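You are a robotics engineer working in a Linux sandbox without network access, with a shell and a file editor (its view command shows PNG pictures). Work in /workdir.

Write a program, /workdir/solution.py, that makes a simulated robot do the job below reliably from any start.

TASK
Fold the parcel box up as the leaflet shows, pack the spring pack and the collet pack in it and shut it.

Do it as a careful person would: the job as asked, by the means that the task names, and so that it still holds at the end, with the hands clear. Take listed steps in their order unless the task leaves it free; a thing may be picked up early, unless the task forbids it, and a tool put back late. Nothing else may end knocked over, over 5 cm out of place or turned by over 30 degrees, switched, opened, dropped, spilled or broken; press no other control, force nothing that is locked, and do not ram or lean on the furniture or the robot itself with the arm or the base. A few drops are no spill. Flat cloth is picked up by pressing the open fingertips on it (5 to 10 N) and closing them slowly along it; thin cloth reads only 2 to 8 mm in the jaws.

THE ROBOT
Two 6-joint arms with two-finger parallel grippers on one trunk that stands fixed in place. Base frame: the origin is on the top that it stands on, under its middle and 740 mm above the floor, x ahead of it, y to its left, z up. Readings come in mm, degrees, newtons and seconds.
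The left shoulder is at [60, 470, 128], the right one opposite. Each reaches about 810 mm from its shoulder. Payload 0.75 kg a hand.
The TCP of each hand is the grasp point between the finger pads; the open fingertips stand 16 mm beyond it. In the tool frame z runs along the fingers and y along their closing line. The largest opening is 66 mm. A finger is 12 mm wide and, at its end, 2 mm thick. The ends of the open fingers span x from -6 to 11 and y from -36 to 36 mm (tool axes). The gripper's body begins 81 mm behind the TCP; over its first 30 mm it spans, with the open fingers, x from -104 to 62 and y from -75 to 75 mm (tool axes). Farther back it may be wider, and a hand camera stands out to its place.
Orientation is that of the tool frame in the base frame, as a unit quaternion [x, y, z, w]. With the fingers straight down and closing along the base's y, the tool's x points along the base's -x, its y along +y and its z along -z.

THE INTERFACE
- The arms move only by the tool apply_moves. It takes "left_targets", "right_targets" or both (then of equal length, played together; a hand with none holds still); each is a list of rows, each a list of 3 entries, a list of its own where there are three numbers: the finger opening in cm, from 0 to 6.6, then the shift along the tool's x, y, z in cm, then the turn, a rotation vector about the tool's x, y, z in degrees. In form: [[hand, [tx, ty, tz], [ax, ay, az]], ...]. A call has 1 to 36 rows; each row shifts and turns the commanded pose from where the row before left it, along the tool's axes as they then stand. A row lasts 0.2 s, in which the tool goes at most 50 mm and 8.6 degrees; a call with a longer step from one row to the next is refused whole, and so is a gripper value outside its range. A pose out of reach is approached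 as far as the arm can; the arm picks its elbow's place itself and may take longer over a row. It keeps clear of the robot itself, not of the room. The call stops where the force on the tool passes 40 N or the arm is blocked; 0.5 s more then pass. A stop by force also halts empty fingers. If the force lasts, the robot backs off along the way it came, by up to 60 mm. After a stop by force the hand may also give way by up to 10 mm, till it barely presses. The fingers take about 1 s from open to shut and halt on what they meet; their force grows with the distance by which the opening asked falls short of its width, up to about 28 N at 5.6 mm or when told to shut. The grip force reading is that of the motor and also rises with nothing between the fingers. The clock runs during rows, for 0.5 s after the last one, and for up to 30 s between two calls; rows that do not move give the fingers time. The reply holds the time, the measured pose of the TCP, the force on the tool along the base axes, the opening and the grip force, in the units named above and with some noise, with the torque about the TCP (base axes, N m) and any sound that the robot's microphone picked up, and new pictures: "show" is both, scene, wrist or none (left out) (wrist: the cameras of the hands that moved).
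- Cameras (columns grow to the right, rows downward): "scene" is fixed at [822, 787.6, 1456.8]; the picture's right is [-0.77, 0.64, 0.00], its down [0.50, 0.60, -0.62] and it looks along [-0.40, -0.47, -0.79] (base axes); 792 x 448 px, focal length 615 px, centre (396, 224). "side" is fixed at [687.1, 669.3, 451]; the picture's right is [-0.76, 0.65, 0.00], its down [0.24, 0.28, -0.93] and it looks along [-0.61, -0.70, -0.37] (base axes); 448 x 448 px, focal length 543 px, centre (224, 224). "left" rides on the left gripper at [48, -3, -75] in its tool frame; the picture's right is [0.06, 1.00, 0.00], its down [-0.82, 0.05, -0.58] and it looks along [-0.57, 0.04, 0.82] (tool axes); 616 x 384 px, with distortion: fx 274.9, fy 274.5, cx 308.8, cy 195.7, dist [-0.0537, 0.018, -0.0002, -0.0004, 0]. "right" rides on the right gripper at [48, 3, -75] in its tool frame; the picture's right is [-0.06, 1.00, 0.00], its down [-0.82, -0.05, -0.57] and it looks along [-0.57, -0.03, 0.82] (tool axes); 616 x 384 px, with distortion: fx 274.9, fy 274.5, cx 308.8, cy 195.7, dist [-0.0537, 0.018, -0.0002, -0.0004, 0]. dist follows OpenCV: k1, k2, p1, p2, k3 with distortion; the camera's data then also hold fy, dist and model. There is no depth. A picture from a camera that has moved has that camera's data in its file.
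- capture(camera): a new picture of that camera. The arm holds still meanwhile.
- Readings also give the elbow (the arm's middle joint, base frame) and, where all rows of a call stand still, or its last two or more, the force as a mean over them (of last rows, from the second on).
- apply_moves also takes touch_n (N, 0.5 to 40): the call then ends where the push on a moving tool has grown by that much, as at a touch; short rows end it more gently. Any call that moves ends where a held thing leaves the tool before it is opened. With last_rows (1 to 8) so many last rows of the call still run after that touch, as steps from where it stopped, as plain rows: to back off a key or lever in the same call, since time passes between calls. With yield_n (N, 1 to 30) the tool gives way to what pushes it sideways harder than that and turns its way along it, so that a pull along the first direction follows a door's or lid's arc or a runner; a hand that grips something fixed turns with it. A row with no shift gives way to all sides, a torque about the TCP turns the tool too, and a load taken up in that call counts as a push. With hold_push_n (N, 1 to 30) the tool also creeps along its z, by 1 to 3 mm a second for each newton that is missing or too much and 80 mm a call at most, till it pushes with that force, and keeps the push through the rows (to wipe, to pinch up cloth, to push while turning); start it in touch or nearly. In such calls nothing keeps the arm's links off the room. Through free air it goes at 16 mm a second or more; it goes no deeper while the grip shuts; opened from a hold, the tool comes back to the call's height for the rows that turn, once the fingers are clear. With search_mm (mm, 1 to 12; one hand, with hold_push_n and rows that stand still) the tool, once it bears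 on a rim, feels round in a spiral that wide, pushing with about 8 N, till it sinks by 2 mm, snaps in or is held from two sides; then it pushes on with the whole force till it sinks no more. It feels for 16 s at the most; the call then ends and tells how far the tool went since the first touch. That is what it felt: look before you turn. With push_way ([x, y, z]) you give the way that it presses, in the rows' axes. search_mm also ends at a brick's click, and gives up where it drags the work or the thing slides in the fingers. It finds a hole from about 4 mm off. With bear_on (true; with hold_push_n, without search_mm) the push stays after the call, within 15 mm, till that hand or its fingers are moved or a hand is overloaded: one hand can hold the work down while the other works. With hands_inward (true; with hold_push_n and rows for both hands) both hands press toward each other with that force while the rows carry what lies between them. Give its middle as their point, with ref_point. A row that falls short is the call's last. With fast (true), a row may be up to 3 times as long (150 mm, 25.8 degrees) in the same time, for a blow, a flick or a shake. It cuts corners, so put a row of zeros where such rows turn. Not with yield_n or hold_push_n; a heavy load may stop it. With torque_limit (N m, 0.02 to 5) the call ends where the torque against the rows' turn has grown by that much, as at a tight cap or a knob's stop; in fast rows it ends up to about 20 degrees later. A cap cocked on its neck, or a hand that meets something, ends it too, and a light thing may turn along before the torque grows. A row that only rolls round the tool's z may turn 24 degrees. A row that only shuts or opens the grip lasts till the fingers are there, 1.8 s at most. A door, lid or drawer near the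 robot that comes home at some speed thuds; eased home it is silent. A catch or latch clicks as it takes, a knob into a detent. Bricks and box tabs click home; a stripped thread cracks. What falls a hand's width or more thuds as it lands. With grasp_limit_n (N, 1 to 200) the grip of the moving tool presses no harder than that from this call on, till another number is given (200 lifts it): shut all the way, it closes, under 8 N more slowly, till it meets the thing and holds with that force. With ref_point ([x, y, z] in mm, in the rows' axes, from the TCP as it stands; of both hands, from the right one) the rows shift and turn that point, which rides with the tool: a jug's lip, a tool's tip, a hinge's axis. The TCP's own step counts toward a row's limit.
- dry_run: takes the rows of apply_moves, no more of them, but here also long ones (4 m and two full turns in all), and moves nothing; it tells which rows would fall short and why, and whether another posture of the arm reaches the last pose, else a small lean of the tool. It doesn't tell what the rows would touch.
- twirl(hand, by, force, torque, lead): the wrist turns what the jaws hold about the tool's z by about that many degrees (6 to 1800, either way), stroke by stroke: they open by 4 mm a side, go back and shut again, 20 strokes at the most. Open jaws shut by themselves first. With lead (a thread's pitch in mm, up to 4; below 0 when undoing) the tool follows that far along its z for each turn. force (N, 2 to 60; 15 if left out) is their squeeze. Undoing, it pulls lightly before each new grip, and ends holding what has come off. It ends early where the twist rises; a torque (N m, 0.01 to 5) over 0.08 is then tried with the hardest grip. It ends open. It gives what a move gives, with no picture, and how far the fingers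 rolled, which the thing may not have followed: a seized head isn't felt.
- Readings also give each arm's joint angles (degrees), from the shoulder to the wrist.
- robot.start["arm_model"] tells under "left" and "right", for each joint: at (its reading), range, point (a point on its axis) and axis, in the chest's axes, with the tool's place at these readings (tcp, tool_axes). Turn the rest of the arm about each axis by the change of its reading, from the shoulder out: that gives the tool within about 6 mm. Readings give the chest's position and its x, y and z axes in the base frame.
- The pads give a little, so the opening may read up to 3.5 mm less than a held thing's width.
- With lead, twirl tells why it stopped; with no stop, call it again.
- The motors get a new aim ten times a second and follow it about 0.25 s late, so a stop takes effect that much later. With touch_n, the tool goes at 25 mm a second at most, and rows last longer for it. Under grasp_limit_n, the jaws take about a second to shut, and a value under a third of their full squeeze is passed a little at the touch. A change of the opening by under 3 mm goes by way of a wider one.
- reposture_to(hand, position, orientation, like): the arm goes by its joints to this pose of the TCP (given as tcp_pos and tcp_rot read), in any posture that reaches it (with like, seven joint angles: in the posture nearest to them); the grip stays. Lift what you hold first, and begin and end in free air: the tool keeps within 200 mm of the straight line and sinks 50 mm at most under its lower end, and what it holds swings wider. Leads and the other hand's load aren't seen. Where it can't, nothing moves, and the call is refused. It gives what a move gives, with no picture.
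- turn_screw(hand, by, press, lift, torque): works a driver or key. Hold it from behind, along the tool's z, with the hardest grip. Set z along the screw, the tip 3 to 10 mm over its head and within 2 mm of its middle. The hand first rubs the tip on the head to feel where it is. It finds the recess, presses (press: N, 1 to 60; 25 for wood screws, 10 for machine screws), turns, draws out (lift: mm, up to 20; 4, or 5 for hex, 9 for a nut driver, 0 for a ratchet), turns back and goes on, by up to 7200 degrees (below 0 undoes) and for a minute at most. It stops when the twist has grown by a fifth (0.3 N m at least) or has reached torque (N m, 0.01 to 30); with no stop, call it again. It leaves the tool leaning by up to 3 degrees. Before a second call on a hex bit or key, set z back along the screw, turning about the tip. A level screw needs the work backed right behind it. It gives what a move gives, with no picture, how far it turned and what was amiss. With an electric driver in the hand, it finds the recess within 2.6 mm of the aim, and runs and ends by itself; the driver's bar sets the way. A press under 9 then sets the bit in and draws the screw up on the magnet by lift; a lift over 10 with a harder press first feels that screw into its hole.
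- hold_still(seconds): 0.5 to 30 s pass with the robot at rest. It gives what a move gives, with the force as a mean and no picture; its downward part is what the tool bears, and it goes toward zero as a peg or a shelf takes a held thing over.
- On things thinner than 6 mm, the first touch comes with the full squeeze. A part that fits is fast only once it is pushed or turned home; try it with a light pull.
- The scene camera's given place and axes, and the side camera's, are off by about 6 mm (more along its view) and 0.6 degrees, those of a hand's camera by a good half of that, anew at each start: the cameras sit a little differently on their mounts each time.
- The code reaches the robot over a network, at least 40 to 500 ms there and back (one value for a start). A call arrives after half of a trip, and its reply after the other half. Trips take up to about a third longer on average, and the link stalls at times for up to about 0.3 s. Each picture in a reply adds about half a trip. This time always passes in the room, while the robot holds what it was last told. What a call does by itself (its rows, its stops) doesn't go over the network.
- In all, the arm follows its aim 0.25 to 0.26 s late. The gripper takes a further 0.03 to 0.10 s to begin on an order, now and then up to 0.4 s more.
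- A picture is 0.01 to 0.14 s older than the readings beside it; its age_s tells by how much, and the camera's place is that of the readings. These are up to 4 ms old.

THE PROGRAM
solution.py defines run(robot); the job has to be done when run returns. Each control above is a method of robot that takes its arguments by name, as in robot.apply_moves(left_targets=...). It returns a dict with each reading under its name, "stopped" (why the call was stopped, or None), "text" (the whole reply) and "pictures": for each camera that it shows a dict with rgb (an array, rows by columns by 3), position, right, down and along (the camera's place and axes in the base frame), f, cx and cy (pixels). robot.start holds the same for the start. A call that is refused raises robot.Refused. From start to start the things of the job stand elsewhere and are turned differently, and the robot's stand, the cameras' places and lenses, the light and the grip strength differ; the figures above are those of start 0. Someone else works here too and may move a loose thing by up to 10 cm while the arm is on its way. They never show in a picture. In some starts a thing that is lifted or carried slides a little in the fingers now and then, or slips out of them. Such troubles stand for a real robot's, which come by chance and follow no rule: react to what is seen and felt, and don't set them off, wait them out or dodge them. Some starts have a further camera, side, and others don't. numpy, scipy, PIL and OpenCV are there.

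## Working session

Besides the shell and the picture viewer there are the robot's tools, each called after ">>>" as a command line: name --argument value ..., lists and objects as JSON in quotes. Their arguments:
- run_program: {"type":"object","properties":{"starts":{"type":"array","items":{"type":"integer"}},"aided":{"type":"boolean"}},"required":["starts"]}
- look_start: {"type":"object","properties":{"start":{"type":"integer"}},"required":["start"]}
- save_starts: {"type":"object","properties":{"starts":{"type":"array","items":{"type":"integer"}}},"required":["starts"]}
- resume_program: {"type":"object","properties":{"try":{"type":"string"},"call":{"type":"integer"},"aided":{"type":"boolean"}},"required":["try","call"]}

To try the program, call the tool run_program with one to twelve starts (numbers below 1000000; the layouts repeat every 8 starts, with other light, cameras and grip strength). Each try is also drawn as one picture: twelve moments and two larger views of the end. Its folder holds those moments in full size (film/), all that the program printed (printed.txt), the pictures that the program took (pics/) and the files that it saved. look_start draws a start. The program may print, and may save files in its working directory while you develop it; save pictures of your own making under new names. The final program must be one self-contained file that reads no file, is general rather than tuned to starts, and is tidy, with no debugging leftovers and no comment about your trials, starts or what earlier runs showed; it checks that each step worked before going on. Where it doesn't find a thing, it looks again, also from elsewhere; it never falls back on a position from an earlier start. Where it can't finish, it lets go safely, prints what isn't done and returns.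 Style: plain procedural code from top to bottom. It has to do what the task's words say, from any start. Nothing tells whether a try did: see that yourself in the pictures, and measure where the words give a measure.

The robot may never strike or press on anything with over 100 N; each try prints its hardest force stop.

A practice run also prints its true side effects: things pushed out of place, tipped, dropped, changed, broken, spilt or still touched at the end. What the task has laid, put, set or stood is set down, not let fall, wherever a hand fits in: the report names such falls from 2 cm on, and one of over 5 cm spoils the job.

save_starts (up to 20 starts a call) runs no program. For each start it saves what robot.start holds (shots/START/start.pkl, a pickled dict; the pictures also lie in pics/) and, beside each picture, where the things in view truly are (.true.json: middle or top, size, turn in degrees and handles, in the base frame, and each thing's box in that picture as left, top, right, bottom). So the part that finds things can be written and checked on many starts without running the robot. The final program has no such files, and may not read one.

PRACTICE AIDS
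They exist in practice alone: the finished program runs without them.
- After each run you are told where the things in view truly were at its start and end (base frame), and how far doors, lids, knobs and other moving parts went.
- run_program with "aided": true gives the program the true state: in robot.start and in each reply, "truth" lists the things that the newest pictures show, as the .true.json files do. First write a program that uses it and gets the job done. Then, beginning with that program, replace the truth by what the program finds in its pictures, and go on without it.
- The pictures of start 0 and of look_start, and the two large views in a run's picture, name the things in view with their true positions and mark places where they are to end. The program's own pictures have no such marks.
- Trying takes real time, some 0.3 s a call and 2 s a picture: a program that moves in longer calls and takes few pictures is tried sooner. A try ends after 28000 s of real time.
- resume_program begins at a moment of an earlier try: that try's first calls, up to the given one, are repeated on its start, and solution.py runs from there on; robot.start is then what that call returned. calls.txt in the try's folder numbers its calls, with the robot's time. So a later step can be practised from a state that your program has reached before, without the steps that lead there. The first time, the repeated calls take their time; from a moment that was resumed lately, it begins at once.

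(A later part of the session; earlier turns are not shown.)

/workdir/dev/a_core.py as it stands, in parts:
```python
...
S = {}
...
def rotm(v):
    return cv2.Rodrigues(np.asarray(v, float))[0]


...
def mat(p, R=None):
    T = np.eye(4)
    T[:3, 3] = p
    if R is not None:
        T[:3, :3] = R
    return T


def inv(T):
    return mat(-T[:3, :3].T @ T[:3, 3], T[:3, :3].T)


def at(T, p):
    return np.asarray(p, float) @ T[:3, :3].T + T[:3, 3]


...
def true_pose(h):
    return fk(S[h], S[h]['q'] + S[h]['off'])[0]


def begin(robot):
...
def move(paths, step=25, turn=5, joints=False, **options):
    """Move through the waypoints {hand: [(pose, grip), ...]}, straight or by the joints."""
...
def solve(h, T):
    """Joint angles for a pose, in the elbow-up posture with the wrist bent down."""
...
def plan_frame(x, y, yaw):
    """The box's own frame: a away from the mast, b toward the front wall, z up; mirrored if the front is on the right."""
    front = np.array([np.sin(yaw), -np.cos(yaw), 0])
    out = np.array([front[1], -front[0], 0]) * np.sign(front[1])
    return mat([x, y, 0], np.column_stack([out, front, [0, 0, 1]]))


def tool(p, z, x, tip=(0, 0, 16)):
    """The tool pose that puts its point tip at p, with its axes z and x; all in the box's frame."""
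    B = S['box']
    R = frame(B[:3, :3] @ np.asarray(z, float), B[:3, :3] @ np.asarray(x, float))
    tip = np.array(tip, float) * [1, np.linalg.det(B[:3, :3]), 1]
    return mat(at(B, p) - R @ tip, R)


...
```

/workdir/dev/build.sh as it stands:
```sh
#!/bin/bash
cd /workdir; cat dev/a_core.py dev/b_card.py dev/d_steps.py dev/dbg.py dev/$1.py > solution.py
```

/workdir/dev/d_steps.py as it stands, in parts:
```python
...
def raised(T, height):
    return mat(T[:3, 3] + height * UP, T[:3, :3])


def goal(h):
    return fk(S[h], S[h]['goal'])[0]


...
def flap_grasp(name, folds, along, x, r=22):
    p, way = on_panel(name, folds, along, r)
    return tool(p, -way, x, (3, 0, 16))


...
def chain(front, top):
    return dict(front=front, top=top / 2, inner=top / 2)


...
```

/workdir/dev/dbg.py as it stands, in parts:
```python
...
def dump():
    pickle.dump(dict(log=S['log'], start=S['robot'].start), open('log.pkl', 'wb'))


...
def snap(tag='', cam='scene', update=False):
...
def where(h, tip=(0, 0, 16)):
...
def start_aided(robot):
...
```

>>> resume_program --try "028_start2" --call 191 --aided true

```text
start 2: the program ran to its end; ended at 384 s after 13 calls; force stops 0; side effects: none; picture: runs/029_start2/film.png
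truly, at the start (base frame, mm): parcel box middle [190.0, -6.0, 2.0], turned 177.0 degrees; spring pack middle [42.0, 240.0, 9.0], turned -176.0 degrees; parcel box inside top [190.0, -8.0, 3.0], turned 177.0 degrees; collet pack middle [198.0, 307.0, 9.0], turned -153.0 degrees; parcel box left lid wing middle [284.0, -257.0, 2.0], turned to 0.0 degrees (shut 90.0, open 0.0); parcel box lid flap middle [170.0, -360.0, 2.0], turned to 0.0 degrees (shut 90.0, open 0.0); parcel box inner wall middle [201.0, 176.0, 2.0], turned to -0.0 degrees (shut 90.0, open 0.0); parcel box lid middle [176.0, -247.0, 2.0], turned to 0.0 degrees (shut 90.0, open 0.0); parcel box wall top middle [199.0, 147.0, 2.0], turned to -0.0 degrees (shut 90.0, open 0.0); parcel box left front ear middle [315.0, 110.0, 2.0], turned to -0.0 degrees (shut 90.0, open 0.0); parcel box front wall middle [197.0, 117.0, 2.0], turned to -0.0 degrees (shut 90.0, open 0.0); parcel box left back ear middle [301.0, -135.0, 2.0], turned to 0.0 degrees (shut 90.0, open 0.0); parcel box right front ear middle [79.0, 123.0, 2.0], turned to -0.0 degrees (shut 90.0, open 0.0); parcel box right lid wing middle [68.0, -244.0, 2.0], turned to 0.0 degrees (shut 90.0, open 0.0)
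truly, at the end (base frame, mm): parcel box middle [220.0, -56.0, 2.0], turned 180.0 degrees; spring pack middle [42.0, 240.0, 9.0], turned -176.0 degrees; parcel box inside top [220.0, -58.0, 3.0], turned 180.0 degrees; collet pack middle [198.0, 307.0, 9.0], turned -153.0 degrees; parcel box inner wall middle [220.0, 33.0, 31.0], turned to 106.2 degrees (shut 90.0, open 0.0); parcel box front wall middle [220.0, 41.0, 28.0], turned to 89.6 degrees (shut 90.0, open 0.0); parcel box wall top middle [220.0, 38.0, 56.0], turned to 70.2 degrees (shut 90.0, open 0.0); parcel box back wall middle [219.0, -179.0, 2.0], turned to -0.0 degrees (shut 90.0, open 0.0); parcel box left front ear middle [283.0, 37.0, 29.0], turned to 89.8 degrees (shut 90.0, open 0.0); parcel box right back ear middle [155.0, -159.0, 29.0], turned to 70.2 degrees (shut 90.0, open 0.0); parcel box left back ear middle [284.0, -160.0, 29.0], turned to 69.7 degrees (shut 90.0, open 0.0); parcel box right side middle [127.0, -56.0, 28.0], turned to 88.2 degrees (shut 90.0, open 0.0); parcel box left side middle [312.0, -56.0, 28.0], turned to 88.2 degrees (shut 90.0, open 0.0); parcel box lid middle [219.0, -297.0, 2.0], turned to 0.0 degrees (shut 90.0, open 0.0); parcel box right lid wing middle [111.0, -301.0, 2.0], turned to 0.2 degrees (shut 90.0, open 0.0); parcel box left lid wing middle [327.0, -301.0, 2.0], turned to 0.2 degrees (shut 90.0, open 0.0)
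truly, parts that move: parcel box left lid wing turns from 90 (shut) to 0 (open) degrees: 0 at the start, 0 to 0.2 on the way, 0.2 at the end; parcel box lid flap turns from 90 (shut) to 0 (open) degrees: 0 at the start, 0 to 0 on the way, 0 at the end; parcel box inner wall turns from 90 (shut) to 0 (open) degrees: -0 at the start, -0 to 106.2 on the way, 106.2 at the end; parcel box lid turns from 90 (shut) to 0 (open) degrees: 0 at the start, -0.2 to 0.2 on the way, 0 at the end; parcel box wall top turns from 90 (shut) to 0 (open) degrees: -0 at the start, -0 to 97.7 on the way, 70.2 at the end; parcel box left front ear turns from 90 (shut) to 0 (open) degrees: -0 at the start, -0 to 132.3 on the way, 89.8 at the end; parcel box front wall turns from 90 (shut) to 0 (open) degrees: -0 at the start, -0 to 91.7 on the way, 89.6 at the end; parcel box left back ear turns from 90 (shut) to 0 (open) degrees: 0 at the start, 0 to 69.7 on the way, 69.7 at the end
[1] start (219.2,-48.8,-0.6)  e++=90 e+-=70 e-+=90 e--=70 front=89 inner=69 s+=90 s-=90 top=92
   l at[ 1.5 86.8 16. ] off[0. 0. 0.] F[-1.2  4.7  2.2] g21.1
[3] pull6 (219.2,-48.8,-0.6) 
   l at[ 1.5 86.9 15.9] off[-3.1 -4.6  2.2] F[-2.4 -1.7 14.8] g21.2

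[5] pull12 (219.2,-48.8,-0.6)  inner=72
   l at[ 1.6 87.2 15.9] off[-6.1 -9.   4.4] F[ -0.6 -10.2  17.7] g20.8

[7] pull18 (219.8,-46.8,-0.6)  top=90
   l at[ 2.3 89.5 15.9] off[ -8.3 -11.5   6.5] F[ -2.  -10.1  18. ] g20.6

[9] pull24 (223.2,-43.0,-0.6)  inner=74
   l at[ 5.5 93.5 15.8] off[ -8.  -12.4   8.6] F[ -1.1 -11.6  19.8] g20.5

[11] pull0 (219.6,-55.6,-0.3) tilt1 inner=105 top=70
   l at[ 1.3 84.7 18.8] off[-0.2 -2.1  2.8] F[-0.8  4.3 -1.6] g11.5

[13] open (219.6,-56.0,-0.2)
```

```bash
cd /workdir; cat > dev/exp6.py <<'E'


def run(robot):
    start_aided(robot)
    try:
        h = S['F']
        where(h)
        S[h]['grip'] = 0
        T = true_pose(h)
        p = at(T, [3, 0, 16])
        def pose(d, roll=0):
            R = rotm(S['box'][:3, 0] * -np.radians(roll))
            return mat(p + S['box'][:3, :3] @ d - R @ p, R) @ T
        for d, roll in (((0, 0, 0), 4), ((0, 0, 0), 8), ((0, 0, 0), 12), ((0, 0, 0), 0), ((0, 0, 3), 0), ((0, 0, 6), 0), ((0, -4, 3), 0), ((0, 4, 3), 0), ((0, 0, 0), -6), ((0, 0, 0), 0)):
            move({h: [(pose(d, roll), 0)]}, step=3, turn=2, rest=3)
            snap(f'{d}{roll}', 'side'); where(h)
            z = (inv(S['box']) @ true_pose(h))[:3, 2]
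            print('   lean', np.degrees(np.arctan2(-z[1], -z[2])).round(1), S['last'][h + '_moment'], S['last']['text'].split('stops so far')[1][25:])
        move({h: [(None, 40)]}, rest=4)
        snap('open', 'side')
    finally:
        dump()
E
dev/build.sh exp6
```

```text
(no output)
```

>>> resume_program --try "028_start2" --call 191 --aided true

```text
start 2: the program ran to its end; ended at 392 s after 23 calls; force stops 0; side effects: none; picture: runs/030_start2/film.png
truly, at the start (base frame, mm): parcel box middle [190.0, -6.0, 2.0], turned 177.0 degrees; spring pack middle [42.0, 240.0, 9.0], turned -176.0 degrees; parcel box inside top [190.0, -8.0, 3.0], turned 177.0 degrees; collet pack middle [198.0, 307.0, 9.0], turned -153.0 degrees; parcel box left lid wing middle [284.0, -257.0, 2.0], turned to 0.0 degrees (shut 90.0, open 0.0); parcel box lid flap middle [170.0, -360.0, 2.0], turned to 0.0 degrees (shut 90.0, open 0.0); parcel box inner wall middle [201.0, 176.0, 2.0], turned to -0.0 degrees (shut 90.0, open 0.0); parcel box lid middle [176.0, -247.0, 2.0], turned to 0.0 degrees (shut 90.0, open 0.0); parcel box wall top middle [199.0, 147.0, 2.0], turned to -0.0 degrees (shut 90.0, open 0.0); parcel box left front ear middle [315.0, 110.0, 2.0], turned to -0.0 degrees (shut 90.0, open 0.0); parcel box front wall middle [197.0, 117.0, 2.0], turned to -0.0 degrees (shut 90.0, open 0.0); parcel box left back ear middle [301.0, -135.0, 2.0], turned to 0.0 degrees (shut 90.0, open 0.0); parcel box right front ear middle [79.0, 123.0, 2.0], turned to -0.0 degrees (shut 90.0, open 0.0); parcel box right lid wing middle [68.0, -244.0, 2.0], turned to 0.0 degrees (shut 90.0, open 0.0)
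truly, at the end (base frame, mm): parcel box middle [219.0, -55.0, 2.0], turned 180.0 degrees; spring pack middle [42.0, 240.0, 9.0], turned -176.0 degrees; parcel box inside top [219.0, -56.0, 3.0], turned 180.0 degrees; collet pack middle [198.0, 307.0, 9.0], turned -153.0 degrees; parcel box inner wall middle [219.0, 35.0, 30.0], turned to 99.2 degrees (shut 90.0, open 0.0); parcel box front wall middle [219.0, 42.0, 28.0], turned to 89.6 degrees (shut 90.0, open 0.0); parcel box wall top middle [219.0, 39.0, 55.0], turned to 79.9 degrees (shut 90.0, open 0.0); parcel box back wall middle [218.0, -178.0, 2.0], turned to -0.2 degrees (shut 90.0, open 0.0); parcel box left back ear middle [282.0, -159.0, 29.0], turned to 69.7 degrees (shut 90.0, open 0.0); parcel box right back ear middle [153.0, -157.0, 29.0], turned to 70.2 degrees (shut 90.0, open 0.0); parcel box left side middle [311.0, -55.0, 28.0], turned to 88.8 degrees (shut 90.0, open 0.0); parcel box right side middle [126.0, -54.0, 28.0], turned to 88.8 degrees (shut 90.0, open 0.0); parcel box lid middle [217.0, -296.0, 2.0], turned to 0.1 degrees (shut 90.0, open 0.0); parcel box left lid wing middle [325.0, -300.0, 2.0], turned to 0.2 degrees (shut 90.0, open 0.0); parcel box right lid wing middle [109.0, -299.0, 2.0], turned to 0.2 degrees (shut 90.0, open 0.0); parcel box lid flap middle [216.0, -409.0, 2.0], turned to 0.0 degrees (shut 90.0, open 0.0)
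truly, parts that move: parcel box left lid wing turns from 90 (shut) to 0 (open) degrees: 0 at the start, 0 to 0.2 on the way, 0.2 at the end; parcel box lid flap turns from 90 (shut) to 0 (open) degrees: 0 at the start, 0 to 0 on the way, 0 at the end; parcel box inner wall turns from 90 (shut) to 0 (open) degrees: -0 at the start, -0 to 108.5 on the way, 99.2 at the end; parcel box lid turns from 90 (shut) to 0 (open) degrees: 0 at the start, 0 to 0.3 on the way, 0.1 at the end; parcel box wall top turns from 90 (shut) to 0 (open) degrees: -0 at the start, -0 to 92.3 on the way, 79.9 at the end; parcel box left front ear turns from 90 (shut) to 0 (open) degrees: -0 at the start, -0 to -0 on the way, -0 at the end; parcel box front wall turns from 90 (shut) to 0 (open) degrees: -0 at the start, -0 to 90.4 on the way, 89.6 at the end; parcel box left back ear turns from 90 (shut) to 0 (open) degrees: 0 at the start, 0 to 69.7 on the way, 69.7 at the end
[1] start (219.2,-48.8,-0.6)  e+-=70 e--=70 front=89 inner=69 s+=90 s-=90 top=92
   l at[ 1.5 86.8 16. ] off[0. 0. 0.] F[-1.2  4.7  2.2] g21.1
[3] (0, 0, 0)4 (219.2,-52.0,-0.6)  inner=93 top=76
   l at[ 1.4 86.6 16.3] off[-0.  -0.2  0.3] F[ 2.  -3.6  2.2] g15.2
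   lean 4.4 [-0.01, 0.11, -0.04] 
[5] (0, 0, 0)8 (219.2,-53.2,-0.6)  inner=107 top=70
   l at[ 1.2 87.4 16.2] off[-0.2  0.6  0.2] F[ 2.5 -5.8  6.1] g11.1
   lean 8.3 [0.57, 0.11, -0.02] 
[7] (0, 0, 0)12 (219.4,-53.2,-0.5) 
   l at[ 1.3 86.7 16.1] off[-0.2 -0.1  0. ] F[ 3.6 -9.6  6.2] g12.5
   lean 12.1 [1.41, 0.03, -0.12] 
[9] (0, 0, 0)0 (219.4,-53.6,-0.3) 
   l at[ 1.4 87.6 14.7] off[-0.1  0.8 -1.4] F[-3.3 11.5  7.2] g10.0
   lean 0.3 [-0.39, 0.03, -0.02] 
[11] (0, 0, 3)0 (218.4,-54.4,-0.3)  top=72
   l at[-0.1 87.4 16.7] off[-1.5  0.6 -2.4] F[ 0.1 -2.  -2.3] g8.4
   lean -0.1 [0.18, -0.03, -0.02] 
[13] (0, 0, 6)0 (218.4,-54.6,-0.3) tilt1 inner=108
   l at[-0.1 87.3 17. ] off[-1.5  0.5 -5.1] F[ 0.4 -0.8 -3.8] g8.4
   lean -0.1 [-0.07, -0.07, 0.04] 
[15] (0, -4, 3)0 (218.8,-57.0,-0.0) 
   l at[ 0.6 84.9 14.7] off[-0.9  2.1 -4.4] F[-2.3  9.3  4.4] g8.4
   lean -0.3 [-0.02, 0.13, -0.06] 
[17] (0, 4, 3)0 (217.8,-50.4,-0.5) 
   l at[ 0.1 91.5 14.7] off[-1.4  0.7 -4.3] F[  3.2 -10.   -0.5] g8.4
   lean -0.3 [0.21, -0.05, -0.07] 
[19] (0, 0, 0)-6 (218.6,-55.0,-0.5)  inner=101 top=80 heard: click, click
   l at[ 0.9 87.4 14.2] off[-0.5  0.6 -1.8] F[-2.5 10.2  5.9] g9.2
   lean -5.9 [-0.55, 0.01, -0.02] 
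[21] (0, 0, 0)0 (218.6,-55.0,-0.5) 
   l at[ 0.8 87.3 13.8] off[-0.6  0.5 -2.2] F[ 2.5 -9.   2.8] g8.3
   lean 0.4 [0.34, 0.01, -0.07] 
[23] open (218.6,-54.6,-0.3)
```

```bash
cd /workdir
tail -5 runs/030_start2/calls.txt
cat > dev/exp6.py <<'E'


def tipped(angle):
    p = np.array([0, 98.1, 0])
    R = rotm([-np.radians(angle), 0, 0])
    return mat(p - R @ p, R)


def run(robot):
    start_aided(robot)
    try:
        h, k = S['F'], S['K']
        S[h]['grip'] = 0
        B = S['box']
        T = true_pose(h)
        S['folds'].update(chain(90, 180))
        move({k: [(raised(goal(k), 120), None)]})
        x = [-1, 0, 0]
        move({k: [(tool([20, -350, 330], [0, 1, -1.2], x), 66)]}, joints=True, free=[k])
        tilt = lambda t: B @ tipped(t) @ inv(B)
        move({h: [(tilt(t) @ T, 0) for t in range(0, 31, 5)]}, step=8, turn=3, rest=3)
        snap('tipped'); where(h)

        def grasp(t, back, r=22, flap=0):
            return tilt(t) @ flap_grasp('flap', dict(back=back, flap=flap), 0, x, r)
        move({k: [(grasp(30, -3, 75), 66)]}, joints=True, free=[k])
        move({k: [(grasp(30, -3), 66), (grasp(30, -3), 0)]}, rest=4)
        snap('pinched'); where(k)
        for t0, t1 in ((0, 10), (10, 20), (20, 30)):
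            move({h: [(tilt(30 - t) @ T, 0) for t in range(t0, t1 + 1, 5)], k: [(grasp(30 - t, t * 1.5), 0) for t in range(t0, t1 + 1, 5)]}, step=8, turn=3)
            snap(f'back{t1 * 1.5}'); where(k)
        for t0, t1 in ((45, 60), (60, 75), (75, 95), (95, 55)):
            move({k: [(grasp(0, t), 0) for t in np.linspace(t0, t1, 5)]}, step=12, turn=3)
            snap(f'back{t1}'); where(k)
        move({k: [(None, 50)]}, rest=4)
        snap('free')
    finally:
        dump()
E
dev/build.sh exp6
cat > /tmp/ikt.py <<'E'
import sys; sys.path.insert(0,'.')
import pickle,numpy as np,solution as M
class R: start=pickle.load(open('shots/2/start.pkl','rb'))
M.begin(R); S=M.S; S['folds']={k:0 for k in M.PANELS}
for y in (-25,-55):
  B=S['box']=M.plan_frame(220,y,np.pi)
  for t,back,r in ((30,-3,75),(30,-3,22),(0,45,22),(0,70,22),(0,95,22)):
    T=B@M.tipped(t)@M.inv(B)@M.flap_grasp('flap',dict(back=back,flap=0),0,[-1,0,0],r)
    print(y,t,back,T[:3,3],np.degrees(M.solve('right',T)))
E
python3 /tmp/ikt.py
```

```text
210 387.7 s capture
211 389.5 s apply_moves
212 389.5 s capture
213 391.5 s apply_moves
214 391.6 s capture
-25 30 -3 [ 223.  -386.1  247.1] [-30.  -30.5 135.8  54.2 108.1 -28.6]
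-25 30 -3 [ 223.  -338.9  223. ] [-16.1 -33.  142.2  59.2  94.9 -24.4]
-25 0 45 [ 223.  -315.3  195.2] [  4.7 -36.  139.4  46.2  77.4  -6.4]
-25 0 70 [ 223.  -215.3  259. ] [ 48.8 -21.  107.7  13.3  78.3  47.8]
-25 0 95 [223.  -97.7 274.5] [ 67.3  14.   62.8  -2.  107.8  66.7]
-55 30 -3 [ 223.  -416.1  247.1] [-37.3 -26.9 133.4  50.3 113.  -34.1]
-55 30 -3 [ 223.  -368.9  223. ] [-25.3 -30.6 140.7  55.3 101.7 -29.9]
-55 0 45 [ 223.  -345.3  195.2] [ -5.8 -35.9 139.3  44.9  84.6 -13.6]
-55 0 70 [ 223.  -245.3  259. ] [ 43.8 -25.1 111.   14.5  80.3  43. ]
-55 0 95 [ 223.  -127.7  274.5] [ 65.6   7.9  71.3  -2.1 105.4  65.1]
```

```bash
cd /workdir; ls runs | tail -3; tail -42 solution.py | head -12
```

```text
028_start2
029_start2
030_start2
            S[h]['grip'] = min(66, robot.start[h + '_grip_width'] + 1) if robot.start[h + '_finger_force'] < 3 else 0
        S['box'] = plan_frame(190.2, -6.1, np.radians(176.66))
        look('start')
    S['F'], S['K'] = HANDS if S['box'][1, 1] > 0 else HANDS[::-1]


def tipped(angle):
    p = np.array([0, 98.1, 0])
    R = rotm([-np.radians(angle), 0, 0])
    return mat(p - R @ p, R)
```

>>> resume_program --try "030_start2" --call 212 --aided true

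```text
start 2: the program ran to its end; ended at 425 s after 24 calls; force stops 0; side effects: spares parcel front is still touched; spares parcel inner is still touched; spares parcel flap is still touched; picture: runs/031_start2/film.png
truly, at the start (base frame, mm): parcel box middle [190.0, -6.0, 2.0], turned 177.0 degrees; spring pack middle [42.0, 240.0, 9.0], turned -176.0 degrees; parcel box inside top [190.0, -8.0, 3.0], turned 177.0 degrees; collet pack middle [198.0, 307.0, 9.0], turned -153.0 degrees; parcel box left lid wing middle [284.0, -257.0, 2.0], turned to 0.0 degrees (shut 90.0, open 0.0); parcel box lid flap middle [170.0, -360.0, 2.0], turned to 0.0 degrees (shut 90.0, open 0.0); parcel box inner wall middle [201.0, 176.0, 2.0], turned to -0.0 degrees (shut 90.0, open 0.0); parcel box lid middle [176.0, -247.0, 2.0], turned to 0.0 degrees (shut 90.0, open 0.0); parcel box wall top middle [199.0, 147.0, 2.0], turned to -0.0 degrees (shut 90.0, open 0.0); parcel box left front ear middle [315.0, 110.0, 2.0], turned to -0.0 degrees (shut 90.0, open 0.0); parcel box front wall middle [197.0, 117.0, 2.0], turned to -0.0 degrees (shut 90.0, open 0.0); parcel box left back ear middle [301.0, -135.0, 2.0], turned to 0.0 degrees (shut 90.0, open 0.0); parcel box right front ear middle [79.0, 123.0, 2.0], turned to -0.0 degrees (shut 90.0, open 0.0); parcel box right lid wing middle [68.0, -244.0, 2.0], turned to 0.0 degrees (shut 90.0, open 0.0)
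truly, at the end (base frame, mm): parcel box middle [220.0, -55.0, 8.0], turned -180.0 degrees; spring pack middle [42.0, 240.0, 9.0], turned -176.0 degrees; parcel box inside top [220.0, -57.0, 9.0], turned -180.0 degrees; collet pack middle [198.0, 307.0, 9.0], turned -153.0 degrees; parcel box inner wall middle [219.0, 36.0, 32.0], turned to 96.4 degrees (shut 90.0, open 0.0); parcel box front wall middle [219.0, 42.0, 31.0], turned to 89.9 degrees (shut 90.0, open 0.0); parcel box wall top middle [220.0, 40.0, 58.0], turned to 84.1 degrees (shut 90.0, open 0.0); parcel box lid flap middle [225.0, -314.0, 188.0], turned to 0.3 degrees (shut 90.0, open 0.0); parcel box left front ear middle [282.0, 40.0, 30.0], turned to 89.6 degrees (shut 90.0, open 0.0); parcel box left side middle [312.0, -53.0, 32.0], turned to 89.0 degrees (shut 90.0, open 0.0); parcel box right side middle [128.0, -55.0, 36.0], turned to 89.0 degrees (shut 90.0, open 0.0); parcel box lid middle [223.0, -253.0, 92.0], turned to 53.3 degrees (shut 90.0, open 0.0); parcel box right lid wing middle [115.0, -256.0, 98.0], turned to 0.2 degrees (shut 90.0, open 0.0); parcel box left lid wing middle [331.0, -254.0, 93.0], turned to 0.2 degrees (shut 90.0, open 0.0); parcel box left back ear middle [285.0, -156.0, 37.0], turned to 71.0 degrees (shut 90.0, open 0.0); parcel box right back ear middle [157.0, -157.0, 39.0], turned to 71.1 degrees (shut 90.0, open 0.0)
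truly, parts that move: parcel box left lid wing turns from 90 (shut) to 0 (open) degrees: 0 at the start, 0 to 0.2 on the way, 0.2 at the end; parcel box lid flap turns from 90 (shut) to 0 (open) degrees: 0 at the start, -12.9 to 0.3 on the way, 0.3 at the end; parcel box inner wall turns from 90 (shut) to 0 (open) degrees: -0 at the start, -0 to 108.5 on the way, 96.4 at the end; parcel box lid turns from 90 (shut) to 0 (open) degrees: 0 at the start, -1.9 to 90.3 on the way, 53.3 at the end; parcel box wall top turns from 90 (shut) to 0 (open) degrees: -0 at the start, -0 to 92.3 on the way, 84.1 at the end; parcel box left front ear turns from 90 (shut) to 0 (open) degrees: -0 at the start, -0 to 89.6 on the way, 89.6 at the end; parcel box front wall turns from 90 (shut) to 0 (open) degrees: -0 at the start, -0 to 90.5 on the way, 89.9 at the end; parcel box left back ear turns from 90 (shut) to 0 (open) degrees: 0 at the start, 0 to 71 on the way, 71 at the end
[1] start (218.6,-55.0,-0.5)  e+-=70 e--=70 front=90 inner=101 s+=89 s-=89 top=80
[5] tipped (220.4,-39.8,1.0) tilt28 back=-4 lid=-2
   l at[  0.9 102.9  14.4] off[-0.9  2.2  0. ] F[ 4.  -7.5 -4.2] g8.2
[8] pinched (220.4,-39.0,0.8) tilt29 back=-1 lid=-0
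   r at[   2.9 -298.2  215.8] off[-0.1  1.4 -0. ] F[ 3.3 -2.6  0.7] g2.1
[10] back15.0 (221.4,-45.8,0.9) tilt20 back=8 inner=99 lid=7 top=82
   r at[   3.9 -295.1  216.3] off[0.9 0.6 0.3] F[ 0.4 -2.8 -3. ] g2.1
[12] back30.0 (221.2,-50.6,1.1) tilt11 back=10 flap=-2 lid=22
   r at[   4.4 -291.3  200.3] off[ 1.4 -0.3 -0.8] F[ 5.3 -3.7  1.3] g2.1
[14] back45.0 (220.8,-53.4,1.1) tilt3 flap=-4 lid=38
   r at[   3.6 -279.7  183.3] off[ 0.6 -0.7 -0.7] F[ 5.7 -2.3  0.9] g2.1
[16] back60 (221.2,-54.0,1.2) tilt4 flap=-7 inner=96 lid=54 top=85
   r at[   3.1 -226.1  223.8] off[ 0.1 -0.5 -1.2] F[-5.2 -4.6 -4.4] g2.1
[18] back75 (221.2,-55.0,1.2) tilt7 flap=-9 inner=94 lid=69 top=86
   r at[   2.9 -163.9  249.8] off[-0.1 -0.5 -0.9] F[-3.7 -5.8 -6.6] g2.1
[20] back95 (221.4,-56.0,1.4) tilt11 flap=-13 lid=90
   r at[  2.7 -75.3 255.2] off[-0.3 -1.2 -3.3] F[ -4.8 -13.2 -11.7] g2.0
[22] back55 (220.4,-55.4,0.9) tilt4 back=6 flap=-6 inner=96 lid=53 top=85
   r at[   3.4 -244.8  212.7] off[ 0.4 -0.2 -0.2] F[4.7 3.  0.4] g2.0
[24] free (219.6,-55.2,0.5) tilt2 back=2 flap=0
```

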